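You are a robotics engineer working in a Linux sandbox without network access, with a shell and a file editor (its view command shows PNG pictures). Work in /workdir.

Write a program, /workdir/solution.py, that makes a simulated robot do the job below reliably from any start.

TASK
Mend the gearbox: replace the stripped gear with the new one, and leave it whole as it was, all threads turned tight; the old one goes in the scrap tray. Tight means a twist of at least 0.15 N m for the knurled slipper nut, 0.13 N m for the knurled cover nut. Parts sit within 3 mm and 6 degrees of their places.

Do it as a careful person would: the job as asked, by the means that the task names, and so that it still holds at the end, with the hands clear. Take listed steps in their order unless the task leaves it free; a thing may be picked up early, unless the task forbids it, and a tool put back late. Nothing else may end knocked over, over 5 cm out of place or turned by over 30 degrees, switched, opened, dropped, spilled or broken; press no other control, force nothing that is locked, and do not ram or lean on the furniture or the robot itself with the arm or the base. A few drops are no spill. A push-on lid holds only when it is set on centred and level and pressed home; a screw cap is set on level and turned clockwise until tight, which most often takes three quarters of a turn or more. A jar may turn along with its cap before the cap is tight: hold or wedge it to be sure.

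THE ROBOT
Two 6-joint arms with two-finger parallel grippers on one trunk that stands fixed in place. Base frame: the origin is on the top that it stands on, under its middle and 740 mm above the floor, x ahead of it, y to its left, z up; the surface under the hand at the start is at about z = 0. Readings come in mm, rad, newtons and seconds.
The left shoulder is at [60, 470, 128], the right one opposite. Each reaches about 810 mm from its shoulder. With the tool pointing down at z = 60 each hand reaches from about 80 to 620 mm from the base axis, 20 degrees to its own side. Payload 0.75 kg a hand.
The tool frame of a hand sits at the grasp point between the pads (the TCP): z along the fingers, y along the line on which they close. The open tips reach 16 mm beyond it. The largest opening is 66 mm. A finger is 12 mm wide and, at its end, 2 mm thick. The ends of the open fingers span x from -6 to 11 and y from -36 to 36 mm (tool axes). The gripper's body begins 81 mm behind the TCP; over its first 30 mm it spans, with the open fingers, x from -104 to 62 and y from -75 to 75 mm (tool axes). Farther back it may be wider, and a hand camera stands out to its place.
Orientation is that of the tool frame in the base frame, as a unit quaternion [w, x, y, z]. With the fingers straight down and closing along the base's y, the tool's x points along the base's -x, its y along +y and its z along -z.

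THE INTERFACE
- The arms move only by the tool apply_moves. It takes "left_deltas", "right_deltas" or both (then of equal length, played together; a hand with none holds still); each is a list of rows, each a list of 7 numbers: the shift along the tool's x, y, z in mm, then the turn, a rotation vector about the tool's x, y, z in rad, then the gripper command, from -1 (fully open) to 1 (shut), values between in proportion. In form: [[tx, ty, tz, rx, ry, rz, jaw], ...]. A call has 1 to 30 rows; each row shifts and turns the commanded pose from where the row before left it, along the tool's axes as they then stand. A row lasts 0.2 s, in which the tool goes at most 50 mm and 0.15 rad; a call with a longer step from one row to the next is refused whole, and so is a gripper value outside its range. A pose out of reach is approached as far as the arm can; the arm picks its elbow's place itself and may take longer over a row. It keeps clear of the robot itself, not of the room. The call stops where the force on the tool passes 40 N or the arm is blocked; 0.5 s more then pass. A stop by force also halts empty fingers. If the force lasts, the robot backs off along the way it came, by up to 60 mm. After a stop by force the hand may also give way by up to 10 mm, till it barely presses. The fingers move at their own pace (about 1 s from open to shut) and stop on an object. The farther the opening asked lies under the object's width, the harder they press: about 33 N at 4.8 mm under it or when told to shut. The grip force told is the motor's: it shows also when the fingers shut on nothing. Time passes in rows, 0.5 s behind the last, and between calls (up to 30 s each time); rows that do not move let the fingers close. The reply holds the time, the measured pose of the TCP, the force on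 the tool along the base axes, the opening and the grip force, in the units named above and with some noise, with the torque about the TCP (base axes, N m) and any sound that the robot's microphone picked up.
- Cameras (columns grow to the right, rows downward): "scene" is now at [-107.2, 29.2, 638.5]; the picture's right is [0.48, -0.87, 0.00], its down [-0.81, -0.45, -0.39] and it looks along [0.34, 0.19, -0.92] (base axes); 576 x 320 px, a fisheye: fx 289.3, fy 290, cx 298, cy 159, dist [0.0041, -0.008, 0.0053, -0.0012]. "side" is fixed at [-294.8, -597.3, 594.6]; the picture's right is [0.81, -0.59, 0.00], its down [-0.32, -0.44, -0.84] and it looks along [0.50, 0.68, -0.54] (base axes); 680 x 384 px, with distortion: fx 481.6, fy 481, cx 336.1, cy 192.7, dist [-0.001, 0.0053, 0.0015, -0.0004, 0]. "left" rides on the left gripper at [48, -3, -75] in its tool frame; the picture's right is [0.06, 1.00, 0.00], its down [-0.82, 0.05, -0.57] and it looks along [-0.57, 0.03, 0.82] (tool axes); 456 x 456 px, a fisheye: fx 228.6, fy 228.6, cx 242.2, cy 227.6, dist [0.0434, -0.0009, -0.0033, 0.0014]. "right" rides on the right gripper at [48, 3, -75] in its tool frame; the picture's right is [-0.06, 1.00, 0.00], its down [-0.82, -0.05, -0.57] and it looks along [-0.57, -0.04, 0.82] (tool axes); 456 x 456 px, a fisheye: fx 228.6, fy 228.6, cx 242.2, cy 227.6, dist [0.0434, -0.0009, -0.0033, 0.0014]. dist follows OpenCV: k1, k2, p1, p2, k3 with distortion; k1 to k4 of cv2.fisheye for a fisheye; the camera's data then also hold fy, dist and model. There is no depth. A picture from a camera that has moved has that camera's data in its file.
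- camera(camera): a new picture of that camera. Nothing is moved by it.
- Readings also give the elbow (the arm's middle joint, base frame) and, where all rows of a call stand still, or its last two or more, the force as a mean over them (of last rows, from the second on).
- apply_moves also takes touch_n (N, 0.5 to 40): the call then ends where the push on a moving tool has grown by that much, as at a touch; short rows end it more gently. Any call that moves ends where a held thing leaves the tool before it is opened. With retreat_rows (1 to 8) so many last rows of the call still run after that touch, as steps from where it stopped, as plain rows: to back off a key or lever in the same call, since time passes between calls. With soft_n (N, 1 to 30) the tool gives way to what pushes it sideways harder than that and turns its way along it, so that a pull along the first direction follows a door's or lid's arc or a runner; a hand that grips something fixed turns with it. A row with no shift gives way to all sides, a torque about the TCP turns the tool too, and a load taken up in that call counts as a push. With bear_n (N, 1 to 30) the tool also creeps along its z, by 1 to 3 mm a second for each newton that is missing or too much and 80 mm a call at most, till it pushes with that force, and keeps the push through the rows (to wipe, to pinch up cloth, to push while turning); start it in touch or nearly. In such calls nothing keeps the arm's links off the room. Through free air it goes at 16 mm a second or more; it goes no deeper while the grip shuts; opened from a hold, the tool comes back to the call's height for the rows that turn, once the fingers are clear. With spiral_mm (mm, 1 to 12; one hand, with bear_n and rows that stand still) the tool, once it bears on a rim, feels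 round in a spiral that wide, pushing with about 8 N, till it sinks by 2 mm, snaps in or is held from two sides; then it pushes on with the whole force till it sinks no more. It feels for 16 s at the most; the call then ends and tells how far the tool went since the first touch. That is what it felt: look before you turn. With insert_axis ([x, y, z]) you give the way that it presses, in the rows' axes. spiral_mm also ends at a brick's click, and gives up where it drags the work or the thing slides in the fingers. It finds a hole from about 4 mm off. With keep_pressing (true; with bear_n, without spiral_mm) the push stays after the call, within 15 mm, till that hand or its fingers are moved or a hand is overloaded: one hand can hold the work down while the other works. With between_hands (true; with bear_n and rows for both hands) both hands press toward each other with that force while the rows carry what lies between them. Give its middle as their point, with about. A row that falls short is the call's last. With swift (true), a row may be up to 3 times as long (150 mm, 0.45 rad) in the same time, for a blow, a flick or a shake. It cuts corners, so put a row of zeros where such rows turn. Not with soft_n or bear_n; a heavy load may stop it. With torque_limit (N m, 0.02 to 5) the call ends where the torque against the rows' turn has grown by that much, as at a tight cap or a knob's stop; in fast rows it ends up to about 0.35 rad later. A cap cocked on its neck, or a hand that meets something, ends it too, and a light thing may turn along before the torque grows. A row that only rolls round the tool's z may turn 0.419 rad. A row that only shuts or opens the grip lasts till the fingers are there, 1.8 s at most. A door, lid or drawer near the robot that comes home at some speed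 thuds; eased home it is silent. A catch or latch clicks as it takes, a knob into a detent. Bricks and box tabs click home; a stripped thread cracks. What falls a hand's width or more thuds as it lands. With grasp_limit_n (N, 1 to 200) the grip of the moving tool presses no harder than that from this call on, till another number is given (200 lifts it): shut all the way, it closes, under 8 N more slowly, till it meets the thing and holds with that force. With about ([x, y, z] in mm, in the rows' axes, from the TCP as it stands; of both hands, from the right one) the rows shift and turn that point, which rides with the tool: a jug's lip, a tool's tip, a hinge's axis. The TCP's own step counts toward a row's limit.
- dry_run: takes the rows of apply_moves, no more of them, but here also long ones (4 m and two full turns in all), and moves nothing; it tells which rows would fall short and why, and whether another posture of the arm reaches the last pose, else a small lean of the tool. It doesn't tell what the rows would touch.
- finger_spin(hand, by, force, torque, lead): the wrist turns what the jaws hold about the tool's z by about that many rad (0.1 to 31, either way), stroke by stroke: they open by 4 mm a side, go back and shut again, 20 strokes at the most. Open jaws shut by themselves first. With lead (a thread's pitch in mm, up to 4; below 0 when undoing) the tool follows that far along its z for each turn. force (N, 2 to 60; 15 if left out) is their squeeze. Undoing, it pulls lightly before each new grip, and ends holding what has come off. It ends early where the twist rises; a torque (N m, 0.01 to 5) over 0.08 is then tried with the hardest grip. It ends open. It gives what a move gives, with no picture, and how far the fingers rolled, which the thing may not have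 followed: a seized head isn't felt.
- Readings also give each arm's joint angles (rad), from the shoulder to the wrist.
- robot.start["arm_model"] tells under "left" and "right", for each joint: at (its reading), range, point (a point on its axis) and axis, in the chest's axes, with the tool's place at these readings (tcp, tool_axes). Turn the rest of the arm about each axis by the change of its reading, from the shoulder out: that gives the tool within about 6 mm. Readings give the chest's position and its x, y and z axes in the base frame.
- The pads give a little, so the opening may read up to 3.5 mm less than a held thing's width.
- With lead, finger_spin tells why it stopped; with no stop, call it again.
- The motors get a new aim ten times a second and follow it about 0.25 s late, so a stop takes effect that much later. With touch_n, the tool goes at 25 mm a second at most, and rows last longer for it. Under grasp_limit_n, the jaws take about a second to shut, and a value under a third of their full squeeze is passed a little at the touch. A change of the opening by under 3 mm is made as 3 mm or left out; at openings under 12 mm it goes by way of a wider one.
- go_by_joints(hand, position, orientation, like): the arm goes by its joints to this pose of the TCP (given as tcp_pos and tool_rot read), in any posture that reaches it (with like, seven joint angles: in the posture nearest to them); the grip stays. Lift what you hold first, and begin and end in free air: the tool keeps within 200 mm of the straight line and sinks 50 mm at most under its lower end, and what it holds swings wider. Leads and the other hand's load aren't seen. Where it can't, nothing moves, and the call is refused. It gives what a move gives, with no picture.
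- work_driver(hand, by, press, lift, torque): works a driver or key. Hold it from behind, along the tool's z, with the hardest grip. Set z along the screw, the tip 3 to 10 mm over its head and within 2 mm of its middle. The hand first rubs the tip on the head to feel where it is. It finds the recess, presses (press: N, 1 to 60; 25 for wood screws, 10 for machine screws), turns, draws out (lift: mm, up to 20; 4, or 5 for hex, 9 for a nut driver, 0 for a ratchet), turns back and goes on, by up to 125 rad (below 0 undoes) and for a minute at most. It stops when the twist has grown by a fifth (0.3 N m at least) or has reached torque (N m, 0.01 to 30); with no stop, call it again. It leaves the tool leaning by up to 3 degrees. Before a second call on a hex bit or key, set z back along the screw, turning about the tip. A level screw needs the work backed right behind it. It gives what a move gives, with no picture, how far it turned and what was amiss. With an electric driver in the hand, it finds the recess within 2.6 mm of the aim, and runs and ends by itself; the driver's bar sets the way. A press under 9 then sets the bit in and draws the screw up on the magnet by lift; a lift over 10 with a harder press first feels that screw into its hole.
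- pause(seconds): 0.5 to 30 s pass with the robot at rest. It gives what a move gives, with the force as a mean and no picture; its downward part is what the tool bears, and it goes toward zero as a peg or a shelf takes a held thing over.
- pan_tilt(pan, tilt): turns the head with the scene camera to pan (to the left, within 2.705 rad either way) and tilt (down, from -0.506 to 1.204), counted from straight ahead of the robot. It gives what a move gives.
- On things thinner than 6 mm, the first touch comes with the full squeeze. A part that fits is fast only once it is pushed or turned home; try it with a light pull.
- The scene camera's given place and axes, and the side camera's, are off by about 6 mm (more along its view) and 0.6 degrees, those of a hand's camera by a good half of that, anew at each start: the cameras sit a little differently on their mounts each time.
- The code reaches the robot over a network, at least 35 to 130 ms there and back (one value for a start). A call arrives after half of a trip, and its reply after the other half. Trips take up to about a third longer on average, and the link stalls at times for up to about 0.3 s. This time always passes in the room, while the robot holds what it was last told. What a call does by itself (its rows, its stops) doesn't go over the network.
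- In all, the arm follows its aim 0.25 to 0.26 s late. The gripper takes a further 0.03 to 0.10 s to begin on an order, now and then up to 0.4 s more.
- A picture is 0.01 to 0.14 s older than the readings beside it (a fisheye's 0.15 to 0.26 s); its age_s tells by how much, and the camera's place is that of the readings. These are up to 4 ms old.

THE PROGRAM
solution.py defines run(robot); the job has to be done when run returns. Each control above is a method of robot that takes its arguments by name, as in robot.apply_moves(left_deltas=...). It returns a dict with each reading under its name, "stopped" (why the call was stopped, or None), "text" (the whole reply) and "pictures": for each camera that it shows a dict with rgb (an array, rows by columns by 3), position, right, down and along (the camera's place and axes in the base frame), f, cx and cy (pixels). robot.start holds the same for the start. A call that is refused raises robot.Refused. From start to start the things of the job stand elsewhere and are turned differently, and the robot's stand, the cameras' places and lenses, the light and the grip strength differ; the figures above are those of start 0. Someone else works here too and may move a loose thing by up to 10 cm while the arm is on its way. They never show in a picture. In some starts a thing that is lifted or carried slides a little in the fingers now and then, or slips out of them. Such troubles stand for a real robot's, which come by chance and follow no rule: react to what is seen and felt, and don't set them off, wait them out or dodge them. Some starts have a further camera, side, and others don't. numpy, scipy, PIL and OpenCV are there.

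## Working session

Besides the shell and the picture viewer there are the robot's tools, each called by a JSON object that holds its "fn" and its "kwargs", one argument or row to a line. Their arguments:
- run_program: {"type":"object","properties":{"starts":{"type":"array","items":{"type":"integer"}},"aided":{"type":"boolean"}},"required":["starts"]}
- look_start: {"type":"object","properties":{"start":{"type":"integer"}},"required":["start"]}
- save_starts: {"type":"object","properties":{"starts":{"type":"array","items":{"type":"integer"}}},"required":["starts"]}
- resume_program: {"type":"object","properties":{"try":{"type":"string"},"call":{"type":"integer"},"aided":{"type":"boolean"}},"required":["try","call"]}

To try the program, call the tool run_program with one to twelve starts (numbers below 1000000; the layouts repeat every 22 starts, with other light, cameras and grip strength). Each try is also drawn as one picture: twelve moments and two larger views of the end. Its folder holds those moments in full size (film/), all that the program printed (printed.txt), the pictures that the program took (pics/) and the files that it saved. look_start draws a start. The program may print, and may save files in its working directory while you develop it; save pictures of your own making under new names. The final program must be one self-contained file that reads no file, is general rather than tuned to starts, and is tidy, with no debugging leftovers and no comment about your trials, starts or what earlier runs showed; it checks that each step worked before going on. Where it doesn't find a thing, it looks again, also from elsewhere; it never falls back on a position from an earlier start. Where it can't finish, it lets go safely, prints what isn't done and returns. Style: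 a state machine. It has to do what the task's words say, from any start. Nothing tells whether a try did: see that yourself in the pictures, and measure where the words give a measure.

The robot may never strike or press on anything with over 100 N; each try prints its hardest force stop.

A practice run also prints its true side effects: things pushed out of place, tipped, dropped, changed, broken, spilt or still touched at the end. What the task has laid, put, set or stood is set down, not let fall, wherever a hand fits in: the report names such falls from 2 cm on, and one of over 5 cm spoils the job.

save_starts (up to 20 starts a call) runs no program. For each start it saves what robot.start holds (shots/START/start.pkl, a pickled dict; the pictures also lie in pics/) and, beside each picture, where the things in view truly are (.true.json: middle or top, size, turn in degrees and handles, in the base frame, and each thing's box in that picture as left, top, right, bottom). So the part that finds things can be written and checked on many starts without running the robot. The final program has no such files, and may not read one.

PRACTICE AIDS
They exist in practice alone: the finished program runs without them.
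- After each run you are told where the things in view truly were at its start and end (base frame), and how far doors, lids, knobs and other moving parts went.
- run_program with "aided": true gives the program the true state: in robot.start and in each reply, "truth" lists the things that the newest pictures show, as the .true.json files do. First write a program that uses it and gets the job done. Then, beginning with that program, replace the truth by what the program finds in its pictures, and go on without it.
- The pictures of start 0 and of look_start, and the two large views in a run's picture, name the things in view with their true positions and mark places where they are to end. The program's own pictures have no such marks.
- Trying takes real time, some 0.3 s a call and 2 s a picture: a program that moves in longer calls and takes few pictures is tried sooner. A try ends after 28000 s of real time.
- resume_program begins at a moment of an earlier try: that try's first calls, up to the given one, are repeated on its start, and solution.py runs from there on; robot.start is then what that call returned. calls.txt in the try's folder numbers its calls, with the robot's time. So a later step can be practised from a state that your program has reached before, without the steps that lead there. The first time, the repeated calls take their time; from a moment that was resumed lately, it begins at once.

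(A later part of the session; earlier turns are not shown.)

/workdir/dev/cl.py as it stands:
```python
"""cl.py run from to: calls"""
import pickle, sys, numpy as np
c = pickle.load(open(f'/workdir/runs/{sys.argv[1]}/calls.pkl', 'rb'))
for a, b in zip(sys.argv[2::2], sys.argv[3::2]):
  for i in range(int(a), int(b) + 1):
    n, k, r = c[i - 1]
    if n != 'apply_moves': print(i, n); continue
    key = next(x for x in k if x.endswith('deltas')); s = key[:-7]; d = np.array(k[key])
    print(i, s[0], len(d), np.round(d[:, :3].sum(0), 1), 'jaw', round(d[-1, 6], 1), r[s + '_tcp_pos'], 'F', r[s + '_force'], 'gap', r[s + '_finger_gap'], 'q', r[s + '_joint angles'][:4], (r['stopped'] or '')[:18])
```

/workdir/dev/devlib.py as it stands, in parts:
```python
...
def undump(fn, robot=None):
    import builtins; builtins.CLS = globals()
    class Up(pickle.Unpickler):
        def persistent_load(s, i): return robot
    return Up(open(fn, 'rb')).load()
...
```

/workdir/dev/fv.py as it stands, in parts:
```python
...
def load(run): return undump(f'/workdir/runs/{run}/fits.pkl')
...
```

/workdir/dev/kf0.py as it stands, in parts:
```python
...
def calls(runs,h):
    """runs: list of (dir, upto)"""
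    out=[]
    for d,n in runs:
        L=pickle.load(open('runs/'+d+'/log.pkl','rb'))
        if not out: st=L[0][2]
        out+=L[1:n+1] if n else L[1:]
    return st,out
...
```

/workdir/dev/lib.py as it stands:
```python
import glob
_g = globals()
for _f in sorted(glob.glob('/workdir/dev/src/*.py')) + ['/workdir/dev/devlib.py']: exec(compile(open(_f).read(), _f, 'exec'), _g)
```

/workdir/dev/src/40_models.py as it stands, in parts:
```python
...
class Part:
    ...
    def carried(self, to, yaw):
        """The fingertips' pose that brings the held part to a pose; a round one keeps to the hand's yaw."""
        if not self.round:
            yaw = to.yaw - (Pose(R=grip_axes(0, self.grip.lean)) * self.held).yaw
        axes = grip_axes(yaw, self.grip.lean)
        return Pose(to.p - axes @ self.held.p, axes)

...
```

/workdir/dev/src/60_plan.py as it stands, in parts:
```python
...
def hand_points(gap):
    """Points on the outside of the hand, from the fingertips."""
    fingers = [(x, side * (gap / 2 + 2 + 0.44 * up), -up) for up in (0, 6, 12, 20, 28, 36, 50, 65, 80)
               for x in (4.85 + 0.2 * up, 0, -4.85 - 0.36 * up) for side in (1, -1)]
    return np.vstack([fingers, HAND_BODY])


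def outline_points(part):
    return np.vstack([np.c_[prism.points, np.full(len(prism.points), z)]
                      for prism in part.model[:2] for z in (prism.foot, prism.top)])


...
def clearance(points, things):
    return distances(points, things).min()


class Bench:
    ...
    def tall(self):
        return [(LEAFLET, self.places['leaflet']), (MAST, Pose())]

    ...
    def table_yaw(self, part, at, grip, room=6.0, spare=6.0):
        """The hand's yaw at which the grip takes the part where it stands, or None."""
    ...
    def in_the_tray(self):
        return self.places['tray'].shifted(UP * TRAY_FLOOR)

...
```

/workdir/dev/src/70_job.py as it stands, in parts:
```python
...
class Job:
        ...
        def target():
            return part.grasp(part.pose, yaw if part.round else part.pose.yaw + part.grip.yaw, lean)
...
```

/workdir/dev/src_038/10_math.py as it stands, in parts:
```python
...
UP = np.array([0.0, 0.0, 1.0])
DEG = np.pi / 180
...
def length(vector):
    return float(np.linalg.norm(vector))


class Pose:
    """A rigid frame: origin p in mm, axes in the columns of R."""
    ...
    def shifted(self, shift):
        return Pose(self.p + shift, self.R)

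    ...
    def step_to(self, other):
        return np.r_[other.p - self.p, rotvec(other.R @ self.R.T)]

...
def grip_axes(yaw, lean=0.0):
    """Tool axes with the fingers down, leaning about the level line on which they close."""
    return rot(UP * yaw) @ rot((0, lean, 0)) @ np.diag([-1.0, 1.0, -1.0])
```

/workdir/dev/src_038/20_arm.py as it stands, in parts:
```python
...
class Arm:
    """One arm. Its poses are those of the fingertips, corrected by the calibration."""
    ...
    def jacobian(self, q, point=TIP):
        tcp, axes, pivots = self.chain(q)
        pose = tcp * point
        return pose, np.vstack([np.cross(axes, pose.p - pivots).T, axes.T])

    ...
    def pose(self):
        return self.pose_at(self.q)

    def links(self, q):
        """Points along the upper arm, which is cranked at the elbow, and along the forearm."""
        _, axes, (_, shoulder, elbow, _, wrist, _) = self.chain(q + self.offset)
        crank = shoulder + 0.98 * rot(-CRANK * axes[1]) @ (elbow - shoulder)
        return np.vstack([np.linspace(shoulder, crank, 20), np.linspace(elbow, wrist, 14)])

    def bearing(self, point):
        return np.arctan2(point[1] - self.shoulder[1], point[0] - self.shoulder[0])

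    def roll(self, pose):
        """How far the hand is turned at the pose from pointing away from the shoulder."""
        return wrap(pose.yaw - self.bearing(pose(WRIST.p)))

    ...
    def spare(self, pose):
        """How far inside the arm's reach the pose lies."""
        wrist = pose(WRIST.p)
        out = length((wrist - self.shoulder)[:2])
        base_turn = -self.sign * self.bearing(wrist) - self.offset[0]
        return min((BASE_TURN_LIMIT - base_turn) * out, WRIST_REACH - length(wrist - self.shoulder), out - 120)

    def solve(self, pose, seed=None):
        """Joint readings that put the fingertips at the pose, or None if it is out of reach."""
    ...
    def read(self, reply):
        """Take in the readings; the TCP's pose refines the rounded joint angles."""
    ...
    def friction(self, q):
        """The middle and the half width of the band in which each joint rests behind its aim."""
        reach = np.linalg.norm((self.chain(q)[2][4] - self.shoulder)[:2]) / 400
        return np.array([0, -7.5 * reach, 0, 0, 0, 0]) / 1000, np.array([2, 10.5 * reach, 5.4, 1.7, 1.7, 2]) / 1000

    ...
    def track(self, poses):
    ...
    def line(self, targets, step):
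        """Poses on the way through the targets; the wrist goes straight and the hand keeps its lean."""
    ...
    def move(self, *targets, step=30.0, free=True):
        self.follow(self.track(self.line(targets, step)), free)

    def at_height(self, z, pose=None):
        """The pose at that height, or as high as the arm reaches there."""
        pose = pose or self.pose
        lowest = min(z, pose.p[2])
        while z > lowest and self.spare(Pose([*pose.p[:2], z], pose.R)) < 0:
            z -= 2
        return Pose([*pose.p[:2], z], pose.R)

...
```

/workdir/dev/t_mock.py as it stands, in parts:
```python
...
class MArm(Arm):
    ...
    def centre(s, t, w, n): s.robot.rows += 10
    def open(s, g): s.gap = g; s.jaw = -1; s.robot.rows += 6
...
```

View /tmp/s.png

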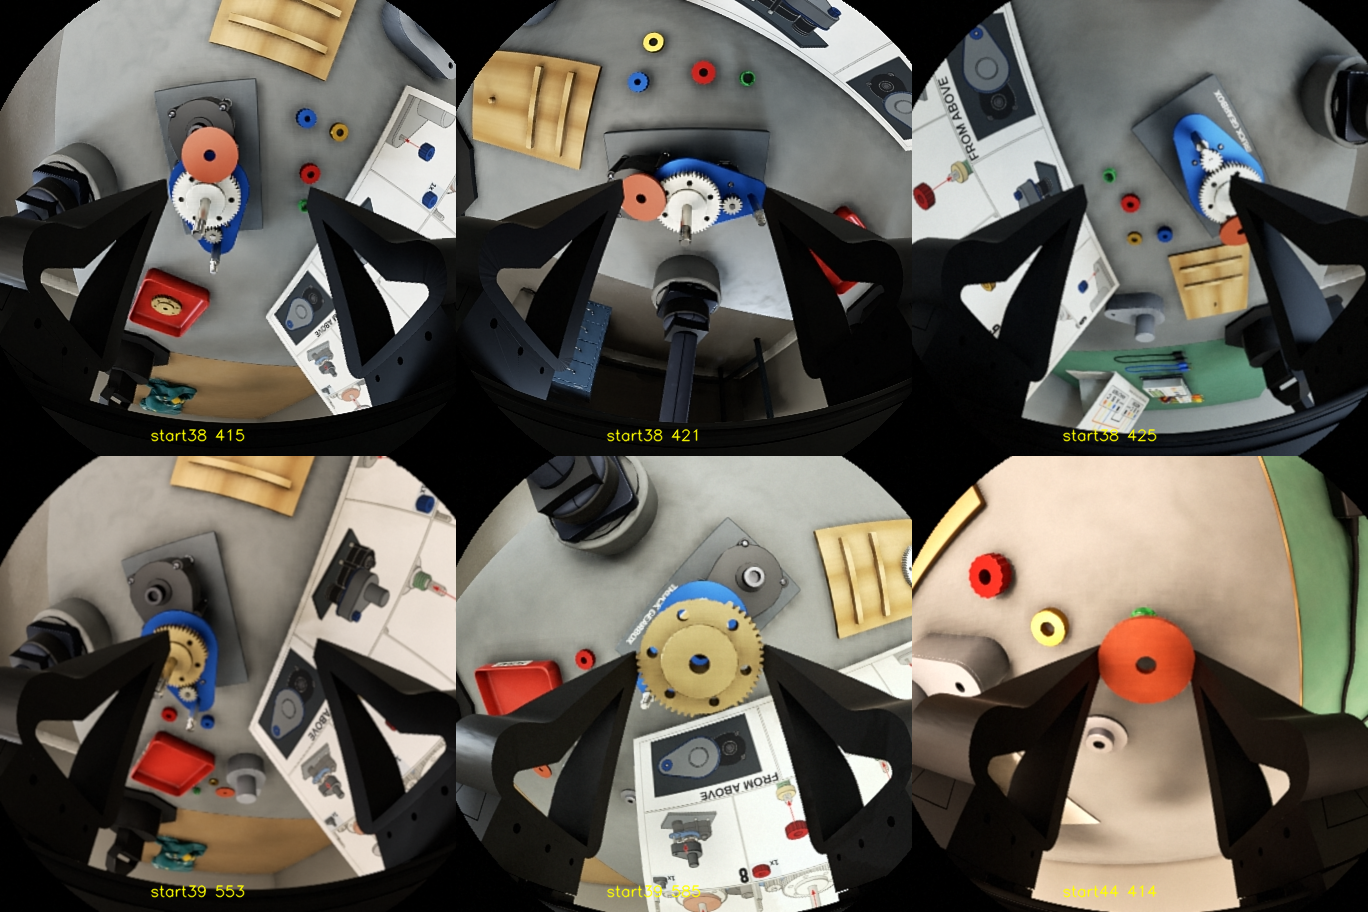

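```bash
cd /workdir/dev; python3 - <<'E'
import glob,re,numpy as np,pickle
for f in sorted(glob.glob('../runs/039*/log.txt')):
    v=np.array([[float(x) for x in m.split()] for m in re.findall(r'grasp felt 0.0 miss \[(.*?)\]',open(f).read())])
    fe=[float(x) for x in re.findall(r'grasp felt (-?[\d.]+)',open(f).read()) if x!='0.0']
    xy=np.hypot(v[:,0],v[:,1]); print(f[8:19],len(v),'xy>1.5:',(xy>1.5).sum(),'max %.1f'%xy.max(),'z>1.5:',(abs(v[:,2])>1.5).sum(),'z>2.5:',(abs(v[:,2])>2.5).sum(),'%.1f %.1f'%(v[:,2].min(),v[:,2].max()),'felt',fe)
for run in sorted(glob.glob('../runs/039*')):
  c=pickle.load(open(run+'/calls.pkl','rb')); last={}
  for i,(n,k,r) in enumerate(c):
    for t in r.get('truth') or []:
        if 'centre' in t and t['name'] in('leaflet','scrap tray','ribbed board'):
            if t['name'] in last and np.linalg.norm(np.subtract(t['centre'],last[t['name']][1]))>2.1: print(run[8:],t['name'],last[t['name']],i+1,t['centre'])
            last[t['name']]=(i+1,t['centre'])
E
grep -h "leaflet \[" ../runs/039*/log.txt | tr -s ' ' | tr '\n' ';'; ls ../runs/039_start35/ck | tail -14 | tr '\n' ' '
```

```text
039_start24 103 xy>1.5: 1 max 1.7 z>1.5: 0 z>2.5: 0 -1.3 1.3 felt [-0.5, -0.7, -0.8, -0.9, -0.4]
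039_start28 84 xy>1.5: 1 max 1.6 z>1.5: 1 z>2.5: 0 -1.7 1.3 felt [-0.3, 0.7, 0.5, 0.7, 0.7, 0.8]
039_start29 86 xy>1.5: 2 max 1.7 z>1.5: 1 z>2.5: 0 -1.2 1.6 felt [-0.9, -0.8, -1.1, -0.7]
039_start30 146 xy>1.5: 1 max 1.6 z>1.5: 1 z>2.5: 0 -1.4 1.9 felt [-0.9, 0.5, -0.2, 0.1]
039_start31 156 xy>1.5: 1 max 1.6 z>1.5: 2 z>2.5: 1 -1.2 4.5 felt [-0.5, 0.4, -1.2, -0.1]
039_start35 61 xy>1.5: 0 max 1.3 z>1.5: 14 z>2.5: 7 -3.8 4.6 felt [2.9]
039_start38 31 xy>1.5: 0 max 1.3 z>1.5: 0 z>2.5: 0 -1.1 1.1 felt [-0.8, -1.4]
039_start39 106 xy>1.5: 0 max 1.4 z>1.5: 9 z>2.5: 5 -4.1 5.6 felt [-0.8, 0.3, -0.1]
039_start42 66 xy>1.5: 1 max 1.8 z>1.5: 3 z>2.5: 0 -2.3 2.0 felt [-1.2, -0.2, -0.7, -0.7]
039_start44 37 xy>1.5: 1 max 2.1 z>1.5: 0 z>2.5: 0 -1.4 1.2 felt [-0.1, -0.4, -0.3]
039_start55 71 xy>1.5: 1 max 1.8 z>1.5: 9 z>2.5: 3 -3.6 2.8 felt [1.3, -0.2, -0.5, 0.1, -0.2, -0.4]
039_start70 63 xy>1.5: 2 max 1.7 z>1.5: 0 z>2.5: 0 -1.2 1.4 felt [-0.6, -0.3, -0.6, 2.5, -0.2]
039_start38 scrap tray (366, [141.0, -206.0, 14.0]) 367 [139.0, -204.0, 14.0]
039_start44 scrap tray (449, [100.0, -226.0, 14.0]) 450 [103.0, -222.0, 14.0]
 45 leaflet [0.9 -1.0 -0.4]; 45 leaflet [1.4 3.0 0.8]; 45 leaflet [-2.3 0.3 0.2]; 45 leaflet [2.9 -2.6 0.1]; 45 leaflet [-1.0 -1.5 0.4]; 45 leaflet [-6.9 6.2 0.3]; 45 leaflet [-1.3 -2.1 -0.2]; 45 leaflet [4.3 -0.8 0.7]; 45 leaflet [0.0 -0.4 0.1]; 45 leaflet [3.0 5.2 -0.2]; 45 leaflet [-8.3 4.0 0.1]; 45 leaflet [5.9 7.9 -0.4];0631_set_down.pkl 0639_take_off.pkl 0650_set_down.pkl 0658_take_off.pkl 0672_recover.pkl 0672_set_down.pkl 0674_recover.pkl 0674_set_down.pkl 0676_recover.pkl 0676_set_down.pkl 0678_recover.pkl 0678_set_down.pkl 0680_give_up.pkl 0680_set_down.pkl 
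```

```bash
cd /workdir/dev; cat > r35.py <<'E'
exec(open('lib.py').read())
J = undump('/workdir/runs/039_start35/ck/0672_set_down.pkl'); b, arm, part = J.bench, J.arm, J.part
print(part.grip[1:], arm.pose.p, b.places['leaflet'].p, b.places['leaflet'].yaw / DEG)
spot = b.in_the_tray(); yaw = b.table_yaw(part, spot, part.grip); target = part.carried(spot.shifted(UP * 130), yaw); print(yaw / DEG, arm.pose.yaw / DEG, arm.roll(arm.pose), arm.roll(target))
points = np.vstack([hand_points(arm.gap), part.held(outline_points(part))]); away = b.places['leaflet'].R[:, 1] * -60
for z, detour in product((155, 200, 250, 295), (False, True)):
    ends = [arm.at_height(max(z, arm.pose.p[2] - 60)), arm.at_height(max(z, target.p[2]), target)]
    if detour:
        between = (ends[0].p + ends[1].p) / 2 + away; ends.insert(1, Pose(between, grip_axes(arm.bearing(between) + arm.roll(target))))
    poses = arm.line(ends + [target], 30); c = min(clearance(pose(points), b.tall()) for pose in poses)
    try: path = arm.track(poses); l = np.round([clearance(arm.links(q), b.tall()[:1]) for q in path])
    except Trouble as e: l = e, np.round([arm.spare(p) for p in poses])
    print(z, detour, round(c), [round(e.p[2]) for e in ends], l)
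E
python3 r35.py; python3 - <<'E'
import pickle,numpy as np
c=pickle.load(open('/workdir/runs/039_start55/calls.pkl','rb')); last=None
for i,(n,k,r) in enumerate(c):
    for t in r.get('truth') or []:
        if t['name']=='leaflet' and 'centre' in t:
            if t['centre']!=last: print(i+1,t['centre'],t['yaw'])
            last=t['centre']
E
```

```text
(np.float64(-0.2617993877991494), np.float64(0.5061454830783556), 0.0) [421.73 -56.37 147.7 ] [169.06 -60.79   0.  ] 94.31870757451276
-82.99539395795706 103.37756203863573 2.7025315740530145 -0.649639238049776
155 False 104 [155, 155] (Trouble('the left hand cannot reach [343. 125. 155.]'), array([13., 13., 13., 13., 12., 12., 12., 11., 11., 11., 10., 10., 10.,  9.,  9.,  8.,  8.,  8.,  7.,  7.,  6.,  6.,  6.,  5.,  5.,  4.,  4., 10.]))
155 True 146 [155, 155, 155] (Trouble('the left hand cannot reach [385.  40. 149.]'), array([ 13.,  11.,   9.,   7.,   5.,   3.,   1.,  -1.,  -3.,  -5.,  -7.,  -9., -12., -14., -16., -18., -20., -23., -25., -27., -30., -32., -34., -37., -39., -41., -34., -26., -19., -11.,  -4.,   4.,
        10.]))
200 False 115 [188, 164] (Trouble('the left hand cannot reach [322.  85. 173.]'), array([ 8.,  0.,  0.,  1.,  1.,  1.,  1.,  1.,  1.,  1.,  1.,  1.,  1.,  1.,  1.,  1.,  1.,  1.,  1.,  1.,  1.,  1.,  1.,  1.,  1.,  1.,  1.,  0., 10.]))
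200 True 153 [188, 176, 164] (Trouble('the left hand cannot reach [377. -20. 180.]'), array([  8.,   0.,  -1.,  -3.,  -5.,  -7.,  -9., -11., -13., -15., -16., -18., -20., -22., -24., -26., -28., -30., -33., -35., -37., -39., -41., -43., -45., -47., -50., -41., -33., -24., -16.,  -8.,
         0.,  10.]))
250 False 115 [188, 164] (Trouble('the left hand cannot reach [322.  85. 173.]'), array([ 8.,  0.,  0.,  1.,  1.,  1.,  1.,  1.,  1.,  1.,  1.,  1.,  1.,  1.,  1.,  1.,  1.,  1.,  1.,  1.,  1.,  1.,  1.,  1.,  1.,  1.,  1.,  0., 10.]))
250 True 153 [188, 176, 164] (Trouble('the left hand cannot reach [377. -20. 180.]'), array([  8.,   0.,  -1.,  -3.,  -5.,  -7.,  -9., -11., -13., -15., -16., -18., -20., -22., -24., -26., -28., -30., -33., -35., -37., -39., -41., -43., -45., -47., -50., -41., -33., -24., -16.,  -8.,
         0.,  10.]))
295 False 115 [187, 165] (Trouble('the left hand cannot reach [322.  85. 173.]'), array([ 9.,  1.,  1.,  1.,  1.,  1.,  1.,  1.,  1.,  1.,  1.,  1.,  1.,  1.,  1.,  1.,  1.,  1.,  1.,  1.,  1.,  1.,  1.,  1.,  0.,  0.,  0.,  0., 10.]))
295 True 152 [187, 176, 165] (Trouble('the left hand cannot reach [377. -20. 180.]'), array([  9.,   1.,  -1.,  -3.,  -5.,  -7.,  -8., -10., -12., -14., -16., -18., -20., -22., -24., -26., -28., -30., -32., -34., -37., -39., -41., -43., -45., -47., -50., -41., -33., -25., -16.,  -8.,
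         0.,  10.]))
1 [174.0, -138.0, 133.0] 89.0
365 [173.0, -138.0, 133.0] 89.0
488 [172.0, -137.0, 133.0] 89.0
491 [171.0, -136.0, 133.0] 89.0
```

```bash
cd /workdir/dev; sed -i "s/r\[s + '_joint angles'\]\[:4\]/[r[s + '_joint angles'][j] for j in (0, 1, 3, 4, 5)]/" cl.py; python3 cl.py 039_start55 613 619 647 652 688 693; python3 - <<'E'
import pickle
s=pickle.load(open('/workdir/shots/0/start.pkl','rb')); print(s['arm_model']['left']['range'])
E
```

```text
613 r 6 [0.6 0.7 4.4] jaw 1.0 [383.9, -2.8, 150.6] F [3.8, 6.0, 0.7] gap 18.5 q [0.977, 0.679, 0.815, -0.037, 1.475] 
614 r 4 [ 0.6 -0.  -0. ] jaw 1.0 [383.0, -3.4, 150.0] F [-1.0, -2.3, -2.8] gap 18.5 q [0.977, 0.679, 0.817, -0.035, 1.477] 
615 r 6 [1.3 0.6 7.1] jaw 1.0 [382.9, -3.6, 144.7] F [-3.6, -4.5, -2.0] gap 18.5 q [0.977, 0.688, 0.819, -0.035, 1.478] 
616 r 6 [1.3 0.2 5.2] jaw 1.0 [383.4, -3.2, 139.6] F [3.3, 4.9, 3.1] gap 18.5 q [0.977, 0.698, 0.813, -0.037, 1.48] 
617 r 6 [ 0.2 -0.   3.8] jaw 1.0 [383.0, -3.6, 133.7] F [-4.6, -7.3, -3.9] gap 18.5 q [0.977, 0.695, 0.84, -0.037, 1.459] 
618 r 6 [1.7 0.3 5.8] jaw 1.0 [382.6, -3.2, 132.2] F [-6.7, -9.3, -4.9] gap 18.5 q [0.979, 0.702, 0.833, -0.035, 1.466] 
619 r 6 [ 0.   0.6 -0. ] jaw 1.0 [383.1, -3.2, 135.1] F [-8.3, -11.6, -3.5] gap 18.5 q [0.979, 0.705, 0.817, -0.037, 1.478] 
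647 r 6 [0.8 0.8 6.3] jaw 1.0 [382.7, -4.2, 151.6] F [0.8, 1.9, -0.4] gap 18.7 q [0.977, 0.67, 0.827, -0.037, 1.471] 
648 r 6 [1.  0.2 6.8] jaw 1.0 [382.4, -3.5, 143.5] F [-4.4, -5.8, -3.0] gap 18.7 q [0.977, 0.686, 0.826, -0.033, 1.473] 
649 r 6 [1.2 1.  8. ] jaw 1.0 [382.5, -3.4, 137.6] F [4.6, 6.5, 3.6] gap 18.7 q [0.977, 0.696, 0.824, -0.031, 1.473] 
650 r 4 [0.3 0.1 2.5] jaw 1.0 [382.2, -3.3, 134.5] F [-5.6, -6.6, -3.7] gap 18.7 q [0.977, 0.696, 0.836, -0.03, 1.464] 
651 r 6 [1.2 0.5 5.9] jaw 1.0 [382.2, -3.3, 132.7] F [-8.0, -12.0, -3.3] gap 18.7 q [0.976, 0.705, 0.824, -0.028, 1.473] 
652 r 6 [-0.1 -0.   0. ] jaw 1.0 [382.5, -3.5, 133.9] F [-8.7, -12.7, -3.9] gap 18.7 q [0.976, 0.709, 0.813, -0.026, 1.484] 
688 r 6 [ 0.7 -0.   5.1] jaw 1.0 [383.9, -1.7, 137.8] F [4.4, 5.1, 2.6] gap 18.5 q [0.979, 0.707, 0.803, -0.04, 1.484] 
689 r 4 [0.3 0.1 1.7] jaw 1.0 [383.6, -2.0, 134.3] F [-2.3, -2.6, -1.3] gap 18.5 q [0.979, 0.707, 0.817, -0.04, 1.471] 
690 r 6 [1.2 0.3 5.9] jaw 1.0 [383.7, -1.8, 133.0] F [-8.3, -11.9, -2.6] gap 18.5 q [0.981, 0.714, 0.808, -0.04, 1.48] 
691 r 6 [0.  0.1 0. ] jaw 1.0 [383.6, -1.8, 133.7] F [-9.4, -13.5, -4.3] gap 18.5 q [0.981, 0.717, 0.798, -0.04, 1.489] 
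692 r 1 [0. 0. 0.] jaw 0.0 [383.8, -1.3, 129.6] F [6.3, 6.9, 3.9] gap 32.5 q [0.981, 0.717, 0.812, -0.04, 1.473] 
693 r 8 [ -2.8  -0.7 -18.3] jaw 0.0 [384.7, -0.2, 148.2] F [4.9, 6.6, 3.0] gap 32.5 q [0.981, 0.73, 0.73, -0.04, 1.539] 
[[-3.05433, 3.05433], [-1.81514, 1.22173], [0.0, 0.0], [0.03491, 3.10669], [-3.05433, 3.05433], [-1.8326, 2.19911], [-3.05433, 3.05433]]
```

```bash
cd /workdir/dev; cat > t_centre.py <<'E'
exec(open('lib.py').read())
class R: pass
r = R(); r.start = pickle.load(open('/workdir/shots/0/start.pkl', 'rb')); rng = np.random.default_rng(0)
class SArm(Arm):
    def send(s, aims, **o):
        s.calls += 1
        for a in aims:
            sag, band = s.friction(s.q); rest = a + s.drift - sag + s.bias; band = band * s.k * np.exp(rng.normal(0, .18, 6))
            s.q = np.clip(s.q, rest - band, rest + band); s.aim = a
        s.drift = s.drift + rng.normal(0, 2e-4, 6); return True
    def follow(s, path, free=True, **o):
        send = s.send; r = Arm.follow(s, path, free, **o); return r
def make(cls):
    class C(cls, SArm):
        def follow(s, path, free=True, **o):
            sent = []; old = s.send
            def send(aims, **o): r = old(aims, **o); sent.append(s.aim.copy()); return r
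            s.send = send; r = Arm.follow(s, path, free, **o); del s.send
            s.drift = s.drift + sent[-1] - s.aim; return r
    return C
class Old:
    def go(s, t, w): Arm.centre(s, t, w, 6)
def new(stick, otol, drop, tries=6):
    class New:
        def go(self, target, across):
            height = 1.2 if across > .7 else 2
            weight = 1 / np.array([across, across, height] + [otol] * 3)
            for _ in range(tries):
                at, J = self.jacobian(self.q + self.offset); miss = at.step_to(target)
                if length(miss[:2]) < across and abs(miss[2]) < height and length(miss[3:]) < 0.014: return
                A = J * weight[:, None]; gains = np.linalg.norm(A, axis=0); slip = np.array(stick)
                for _ in range(2):
                    step = np.linalg.solve(A.T @ A + np.diag((slip * gains) ** 2), A.T @ (miss * weight))
                    slip = np.where(np.abs(step) * gains < drop, 1e3, slip)
                self.follow([self.q + step])
    return New
for name, cls in (('old', Old), ('new.5', new([.1, .5, .15, .1, .1, .1], .012, .4)), ('new.35', new([.1, .35, .15, .1, .1, .1], .012, .4)), ('new.35 o.008', new([.1, .35, .1, .1, .1, .1], .008, .4)), ('new.35 o.02', new([.1, .35, .1, .1, .1, .1], .02, .4)), ('new.35 d.25', new([.1, .35, .1, .1, .1, .1], .012, .25))):
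  for w in (.9, .6):
    out = ''
    for p, lean in (((146, 41, 125), 12), ((200, -20, 90), 0), ((280, -250, 5), 0)):
        rng = np.random.default_rng(1); M = []
        for i in range(150):
            a = make(cls)(r, 'right'); t = Pose(p, grip_axes(a.bearing(p) + (0 if lean else rng.uniform(-2, 2)), -lean * DEG)); a.calls = 0
            a.k = np.exp(rng.normal(.05, .25, 6)); a.bias = rng.normal(0, 1, 6) * np.array([.5, 3, 2, .7, .7, .5]) / 1000; a.drift = np.zeros(6)
            a.q = a.solve(t.shifted(UP * 12 + rng.normal(0, 2, 3))); a.aim = a.q.copy()
            a.move(t, step=5); a.go(t, w); m = a.pose.step_to(t); M.append([length(m[:2]), abs(m[2]), length(m[3:]) / DEG, a.calls - 1])
        M = np.array(M); out += f' | q{a.q[2]:.1f} xy {np.percentile(M[:, 0], 95):.1f} z {np.percentile(M[:, 1], 95):.1f} {M[:, 1].max():.1f} o {np.percentile(M[:, 2], 95):.1f} n {M[:, 3].mean():.1f}'
    print(f'{name:13}', w, out)
E
OMP_NUM_THREADS=1 python3 t_centre.py
```

```text
Traceback (most recent call last):
  File "/workdir/dev/t_centre.py", line 45, in <module>
    a.q = a.solve(t.shifted(UP * 12 + rng.normal(0, 2, 3))); a.aim = a.q.copy()
                                                                     ^^^^^^^^
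AttributeError: 'NoneType' object has no attribute 'copy'
```

```bash
cd /workdir/dev; wc -l src/*; cat src/00* src/10_math.py src/20_arm.py
```

```text
   99 src/10_math.py
  265 src/20_arm.py
  372 src/30_vision.py
  133 src/40_models.py
   85 src/50_survey.py
  226 src/60_plan.py
  575 src/70_job.py
 1755 total
"""Replace the stripped gear of the gearbox with the new one.

The scene camera finds the things roughly. The hand cameras then calibrate the arms against them and
guide every grip. A state machine takes the parts off one by one, lays them on the table, swaps the
gear and builds the stack up again. Lengths are in mm, angles in rad.
"""
import time
from collections import Counter, namedtuple
from contextlib import suppress
from itertools import islice, product

import cv2
import numpy as np
from scipy.ndimage import gaussian_filter, gaussian_filter1d, map_coordinates
from scipy.optimize import least_squares
from scipy.spatial.transform import Rotation

UP = np.array([0.0, 0.0, 1.0])
DEG = np.pi / 180


class Trouble(Exception):
    """A step did not work."""


class Moved(Trouble):
    """One of the large things is not where it was."""


# ---------------------------------------------------------------- geometry

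def rot(vector):
    return cv2.Rodrigues(np.asarray(vector, float))[0]


def rotvec(matrix):
    return cv2.Rodrigues(np.ascontiguousarray(matrix))[0].ravel()


def wrap(angle):
    return (angle + np.pi) % (2 * np.pi) - np.pi


def nearest_rotation(matrix):
    u, _, vt = np.linalg.svd(matrix)
    return u @ vt


def length(vector):
    return float(np.linalg.norm(vector))


class Pose:
    """A rigid frame: origin p in mm, axes in the columns of R."""

    def __init__(self, p=(0, 0, 0), R=None):
        self.p = np.array(p, float)
        self.R = np.eye(3) if R is None else R

    @staticmethod
    def upright(x, y, z=0.0, yaw=0.0):
        return Pose((x, y, z), rot(UP * yaw))

    def __mul__(self, other):
        return Pose(self.p + self.R @ other.p, self.R @ other.R)

    def __call__(self, points):
        return np.asarray(points, float) @ self.R.T + self.p

    def inv(self):
        return Pose(-self.R.T @ self.p, self.R.T)

    def shifted(self, shift):
        return Pose(self.p + shift, self.R)

    def nudged(self, step):
        """Shifted by step[:3] and turned about its own origin by step[3:], in the outer axes."""
        return Pose(self.p + step[:3], rot(step[3:]) @ self.R)

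    def turned(self, angle, centre):
        """Turned about the upright through the centre."""
        turn = rot(UP * angle)
        return Pose(centre + turn @ (self.p - centre), turn @ self.R)

    def step_to(self, other):
        return np.r_[other.p - self.p, rotvec(other.R @ self.R.T)]

    @property
    def yaw(self):
        return np.arctan2(-self.R[0, 1], self.R[1, 1])

    @property
    def tilt(self):
        return np.arccos(min(1.0, abs(self.R[2, 2])))


def grip_axes(yaw, lean=0.0):
    """Tool axes with the fingers down, leaning about the level line on which they close."""
    return rot(UP * yaw) @ rot((0, lean, 0)) @ np.diag([-1.0, 1.0, -1.0])


# ---------------------------------------------------------------- the arms

JOINTS = [0, 1, 3, 4, 5, 6]
TIP = Pose((2.5, 0, 16))        # the middle between the fingertips, from the TCP
WRIST = Pose((-2.5, 0, -216))   # from the fingertips
WIDEST = 66.0
FULL_GRIP = 200
BASE_TURN_LIMIT = 1.33          # beyond it the arm would meet the trunk
WRIST_REACH = 596.0
CRANK = 11.3 * DEG


class Arm:
    """One arm. Its poses are those of the fingertips, corrected by the calibration."""

    def __init__(self, robot, side):
        self.robot, self.side = robot, side
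        model = robot.start['arm_model'][side]
        chest = np.array(robot.start['chest position'], float)
        self.home = np.array(model['at'])[JOINTS]
        self.range = np.array(model['range'])[JOINTS]
        self.axes = np.array(model['axis'])[JOINTS]
        self.axes /= np.linalg.norm(self.axes, axis=1)[:, None]
        self.pivots = np.array(model['point'])[JOINTS] + chest
        self.tool = Pose(model['tcp'] + chest, nearest_rotation(np.array(model['tool_axes']).T))
        self.shoulder = self.pivots[1]
        self.sign = np.sign(self.shoulder[1])
        self.offset = np.zeros(6)       # true joint angles less the read ones
        self.mount = None               # the camera's pose from the fingertips
        self.rest = Pose((290, self.sign * 385, 250), grip_axes(-self.sign * 0.35))
        self.jaw, self.stalled = -1.0, False
        self.read(robot.start)
        self.aim, self.sent = self.q.copy(), self.tcp

    # -- kinematics

    def chain(self, q):
        """The TCP's pose at joint angles q, and each joint's axis and pivot."""
        R, t = np.eye(3), np.zeros(3)
        axes, pivots = np.empty((6, 3)), np.empty((6, 3))
        for i, turn in enumerate(q - self.home):
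            axes[i], pivots[i] = R @ self.axes[i], R @ self.pivots[i] + t
            R = R @ rot(self.axes[i] * turn)
            t = pivots[i] - R @ self.pivots[i]
        return Pose(t, R) * self.tool, axes, pivots

    def jacobian(self, q, point=TIP):
        tcp, axes, pivots = self.chain(q)
        pose = tcp * point
        return pose, np.vstack([np.cross(axes, pose.p - pivots).T, axes.T])

    def pose_at(self, q):
        return self.chain(q + self.offset)[0] * TIP

    @property
    def pose(self):
        return self.pose_at(self.q)

    def links(self, q):
        """Points along the upper arm, which is cranked at the elbow, and along the forearm."""
        _, axes, (_, shoulder, elbow, _, wrist, _) = self.chain(q + self.offset)
        crank = shoulder + 0.98 * rot(-CRANK * axes[1]) @ (elbow - shoulder)
        return np.vstack([np.linspace(shoulder, crank, 20), np.linspace(elbow, wrist, 14)])

    def bearing(self, point):
        return np.arctan2(point[1] - self.shoulder[1], point[0] - self.shoulder[0])

    def roll(self, pose):
        """How far the hand is turned at the pose from pointing away from the shoulder."""
        return wrap(pose.yaw - self.bearing(pose(WRIST.p)))

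    def turn_to(self, target):
        """The turn about the upright from the hand's pose to the target, by the way that the wrist allows."""
        at = self.pose
        return self.roll(target) + self.bearing(target(WRIST.p)) - self.roll(at) - self.bearing(at(WRIST.p))

    def spare(self, pose):
        """How far inside the arm's reach the pose lies."""
        wrist = pose(WRIST.p)
        out = length((wrist - self.shoulder)[:2])
        base_turn = -self.sign * self.bearing(wrist) - self.offset[0]
        return min((BASE_TURN_LIMIT - base_turn) * out, WRIST_REACH - length(wrist - self.shoulder), out - 120)

    def solve(self, pose, seed=None):
        """Joint readings that put the fingertips at the pose, or None if it is out of reach."""
        if self.spare(pose) < -15:
            return None
        if seed is None:
            q = np.array([-self.sign * self.bearing(pose(WRIST.p)), 0.3, 1.1, 0, 1.7, 0])
            tcp, axes, _ = self.chain(q)
            q[5] = rotvec(pose.R @ tcp.R.T) @ axes[5]
        else:
            q = seed + self.offset
        for _ in range(40):
            at, J = self.jacobian(q)
            step = np.linalg.lstsq(J, at.step_to(pose), rcond=None)[0]
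            size = np.abs(step).max()
            q += step * min(1.0, 0.3 / (size + 1e-12))
            if size < 1e-5:
                q -= self.offset
                return q if self.within_range(q) else None
        return None

    def within_range(self, q):
        return np.all(q > self.range[:, 0] + 0.03) and np.all(q < self.range[:, 1] - 0.03)

    def read(self, reply):
        """Take in the readings; the TCP's pose refines the rounded joint angles."""
        self.reply = reply
        w, x, y, z = reply[self.side + '_tool_rot']
        self.tcp = Pose(reply[self.side + '_tcp_pos'], Rotation.from_quat([x, y, z, w]).as_matrix())
        q = np.array(reply[self.side + '_joint angles'])[JOINTS]
        at, J = self.jacobian(q, Pose())
        weight = 1 / np.array([0.12] * 3 + [0.001] * 3)
        system = np.vstack([J * weight[:, None], np.eye(6) / 0.0006])
        self.q = q + np.linalg.lstsq(system, np.r_[at.step_to(self.tcp) * weight, np.zeros(6)], rcond=None)[0]
        self.gap, self.borne = reply[self.side + '_finger_gap'], reply[self.side + '_force'][2]
        self.twist = -self.tcp.R[:, 2] @ reply[self.side + '_torque']      # counterclockwise from above

    # -- motion

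    def friction(self, q):
        """The middle and the half width of the band in which each joint rests behind its aim."""
        reach = np.linalg.norm((self.chain(q)[2][4] - self.shoulder)[:2]) / 400
        return np.array([0, -7.5 * reach, 0, 0, 0, 0]) / 1000, np.array([2, 10.5 * reach, 5.4, 1.7, 1.7, 2]) / 1000

    def send(self, aims, **options):
        """Play joint aims, a row each, or more where the step is long. False after a stop on torque."""
        rows, aim, longest = [], self.aim, 0.43 if options.get('swift') else 0.145
        for goal in aims:
            step = self.chain(aim)[0].step_to(self.chain(goal)[0])
            count = int(max(length(step[:3]) / 45, length(step[3:]) / longest)) + 1
            rows += [aim + (goal - aim) * (i + 1) / count for i in range(count)]
            aim = goal
        for first in range(0, len(rows), 30):
            deltas = []
            for aim in rows[first:first + 30]:
                tcp = self.chain(aim)[0]
                step = self.sent.inv() * tcp
                deltas.append([float(v) for v in (*step.p, *rotvec(step.R), self.jaw)])
                self.aim, self.sent = aim, tcp
            self.read(self.robot.apply_moves(**{self.side + '_deltas': deltas}, **options))
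            stopped = self.reply['stopped']
            if stopped:
                self.aim, self.sent = self.q.copy(), self.tcp
                if 'torque' not in stopped:
                    raise Trouble(stopped)
                return False
        return True

    def follow(self, path, free=True, **options):
        """Run through joint readings, with the aim led by the friction of each joint that moves.

        In free air, where the arm stops tells how far the command has drifted from our record of it.
        """
        steps = np.diff([self.q, *path], axis=0)
        aims, way, steady = [], np.zeros(6), np.zeros(6)
        for i, q in enumerate(path):
            ahead = steps[i:i + 3].sum(0)
            now = np.where(np.abs(ahead) > 3e-4, np.sign(ahead), way)
            steady = np.where(now * way < 0, -3, steady + 1)
            way = now
            sag, band = self.friction(q)
            aims.append(q + sag + way * band)
        aims += aims[-1:] * (3 if np.abs(steps.sum(0)).max() > 0.02 else 2)
        done = self.send(aims + [q + sag], **options)
        if done and free:
            lag = q + way * band - self.q
            drift = np.where((steady > 0) & (way != 0), 0.75 * (lag - way * band), lag - np.clip(lag, -band, band))
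            self.aim = self.aim - drift
            self.sent = self.chain(self.aim)[0]
        return done

    def track(self, poses):
        path, q = [], self.q
        for pose in poses:
            q = self.solve(pose, q)
            if q is None:
                raise Trouble(f'the {self.side} hand cannot reach {np.round(pose.p)}')
            path.append(q)
        return path

    def line(self, targets, step):
        """Poses on the way through the targets; the wrist goes straight and the hand keeps its lean."""
        poses, at = [], self.pose
        for target in targets:
            first, last = at(WRIST.p), target(WRIST.p)
            turn = self.roll(target) + self.bearing(last) - self.roll(at) - self.bearing(first)
            tilt = rotvec(rot(-UP * turn) @ target.R @ at.R.T)
            count = int(max(length(target.p - at.p) / step, abs(turn) / 0.13, length(tilt) / 0.1)) + 1
            for share in np.arange(1, count + 1) / count:
                axes = rot(UP * turn * share) @ rot(tilt * share) @ at.R
                poses.append(Pose(first + (last - first) * share, axes) * WRIST.inv())
            at = target
        return poses

    def move(self, *targets, step=30.0, free=True):
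        self.follow(self.track(self.line(targets, step)), free)

    def at_height(self, z, pose=None):
        """The pose at that height, or as high as the arm reaches there."""
        pose = pose or self.pose
        lowest = min(z, pose.p[2])
        while z > lowest and self.spare(Pose([*pose.p[:2], z], pose.R)) < 0:
            z -= 2
        return Pose([*pose.p[:2], z], pose.R)

    def centre(self, target, within, tries):
        """In free air, work off what is left of the way to the target."""
        for _ in range(tries):
            at, J = self.jacobian(self.q + self.offset)
            miss = at.step_to(target)
            if length(miss[:3]) > 11:
                raise Trouble(f'something is in the way of the {self.side} hand')
            if length(miss[:2]) < within and abs(miss[2]) < 1.2 and length(miss[3:]) < 0.014:
                return
            step = np.linalg.solve(J, miss)
            step[3:] *= np.abs(step[3:]) > 0.007
            miss[2] *= abs(miss[2]) > 0.8
            step[:3] = np.linalg.solve(J[:3, :3], miss[:3] - J[:3, 3:] @ step[3:])
            step[:3] *= np.abs(step[:3]) * np.linalg.norm(J[:3, :3], axis=0) > within / 1.8
            self.follow([self.q + step])

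    def press(self, depth):
        """Sink by the soft shoulder joint alone, which bears with a few newtons at most. Gives the way made."""
        at, J = self.jacobian(self.q + self.offset)
        step = np.eye(6)[1] * -depth / J[2, 1]
        self.follow([self.q + step * share for share in (1 / 3, 2 / 3, 1)], free=False)
        return at.p[2] - self.pose.p[2]

    def turn(self, angle, centre, step, rise=0.0, free=False, **options):
        """Turn the hand about the upright through the centre. Gives the angle made."""
        at = self.pose
        step = min(step, max(0.135, 7 / length((at(WRIST.p) - centre)[:2])))
        count = int(abs(angle) / step) + 1
        shares = np.arange(1, count + 1) / count
        path = self.track([at.turned(angle * share, centre).shifted(UP * rise * share) for share in shares])
        self.stalled = not self.follow(path, free, swift=step > 0.135, **options)
        return -self.turn_to(at)

    def wring(self, angle, centre):
        """Turn clockwise about the upright through the centre in small steps. Yields the twist after each."""
        at = self.pose
        for q in self.track([at.turned(-turn, centre) for turn in np.arange(0.04, angle, 0.04)]):
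            self.send([q + self.friction(q)[0]])
            yield self.twist

    def open(self, gap):
        self.jaw = float(np.clip(1 - 2 * gap / WIDEST, -1, 1))
        self.send([self.aim])

    def shut(self, force=FULL_GRIP):
        self.jaw = 1.0
        self.send([self.aim], grasp_limit_n=force)

    def look(self):
        time.sleep(0.2)
        shot = Shot(self.robot.camera(camera=self.side)['pictures'][self.side])
        if self.mount is None:
            self.mount = (self.tcp * TIP).inv() * shot.camera
        shot.camera = self.pose * self.mount
        shot.mask_hand(self.mount, self.gap)
        return shotcat: 'src/00*': No such file or directory
```

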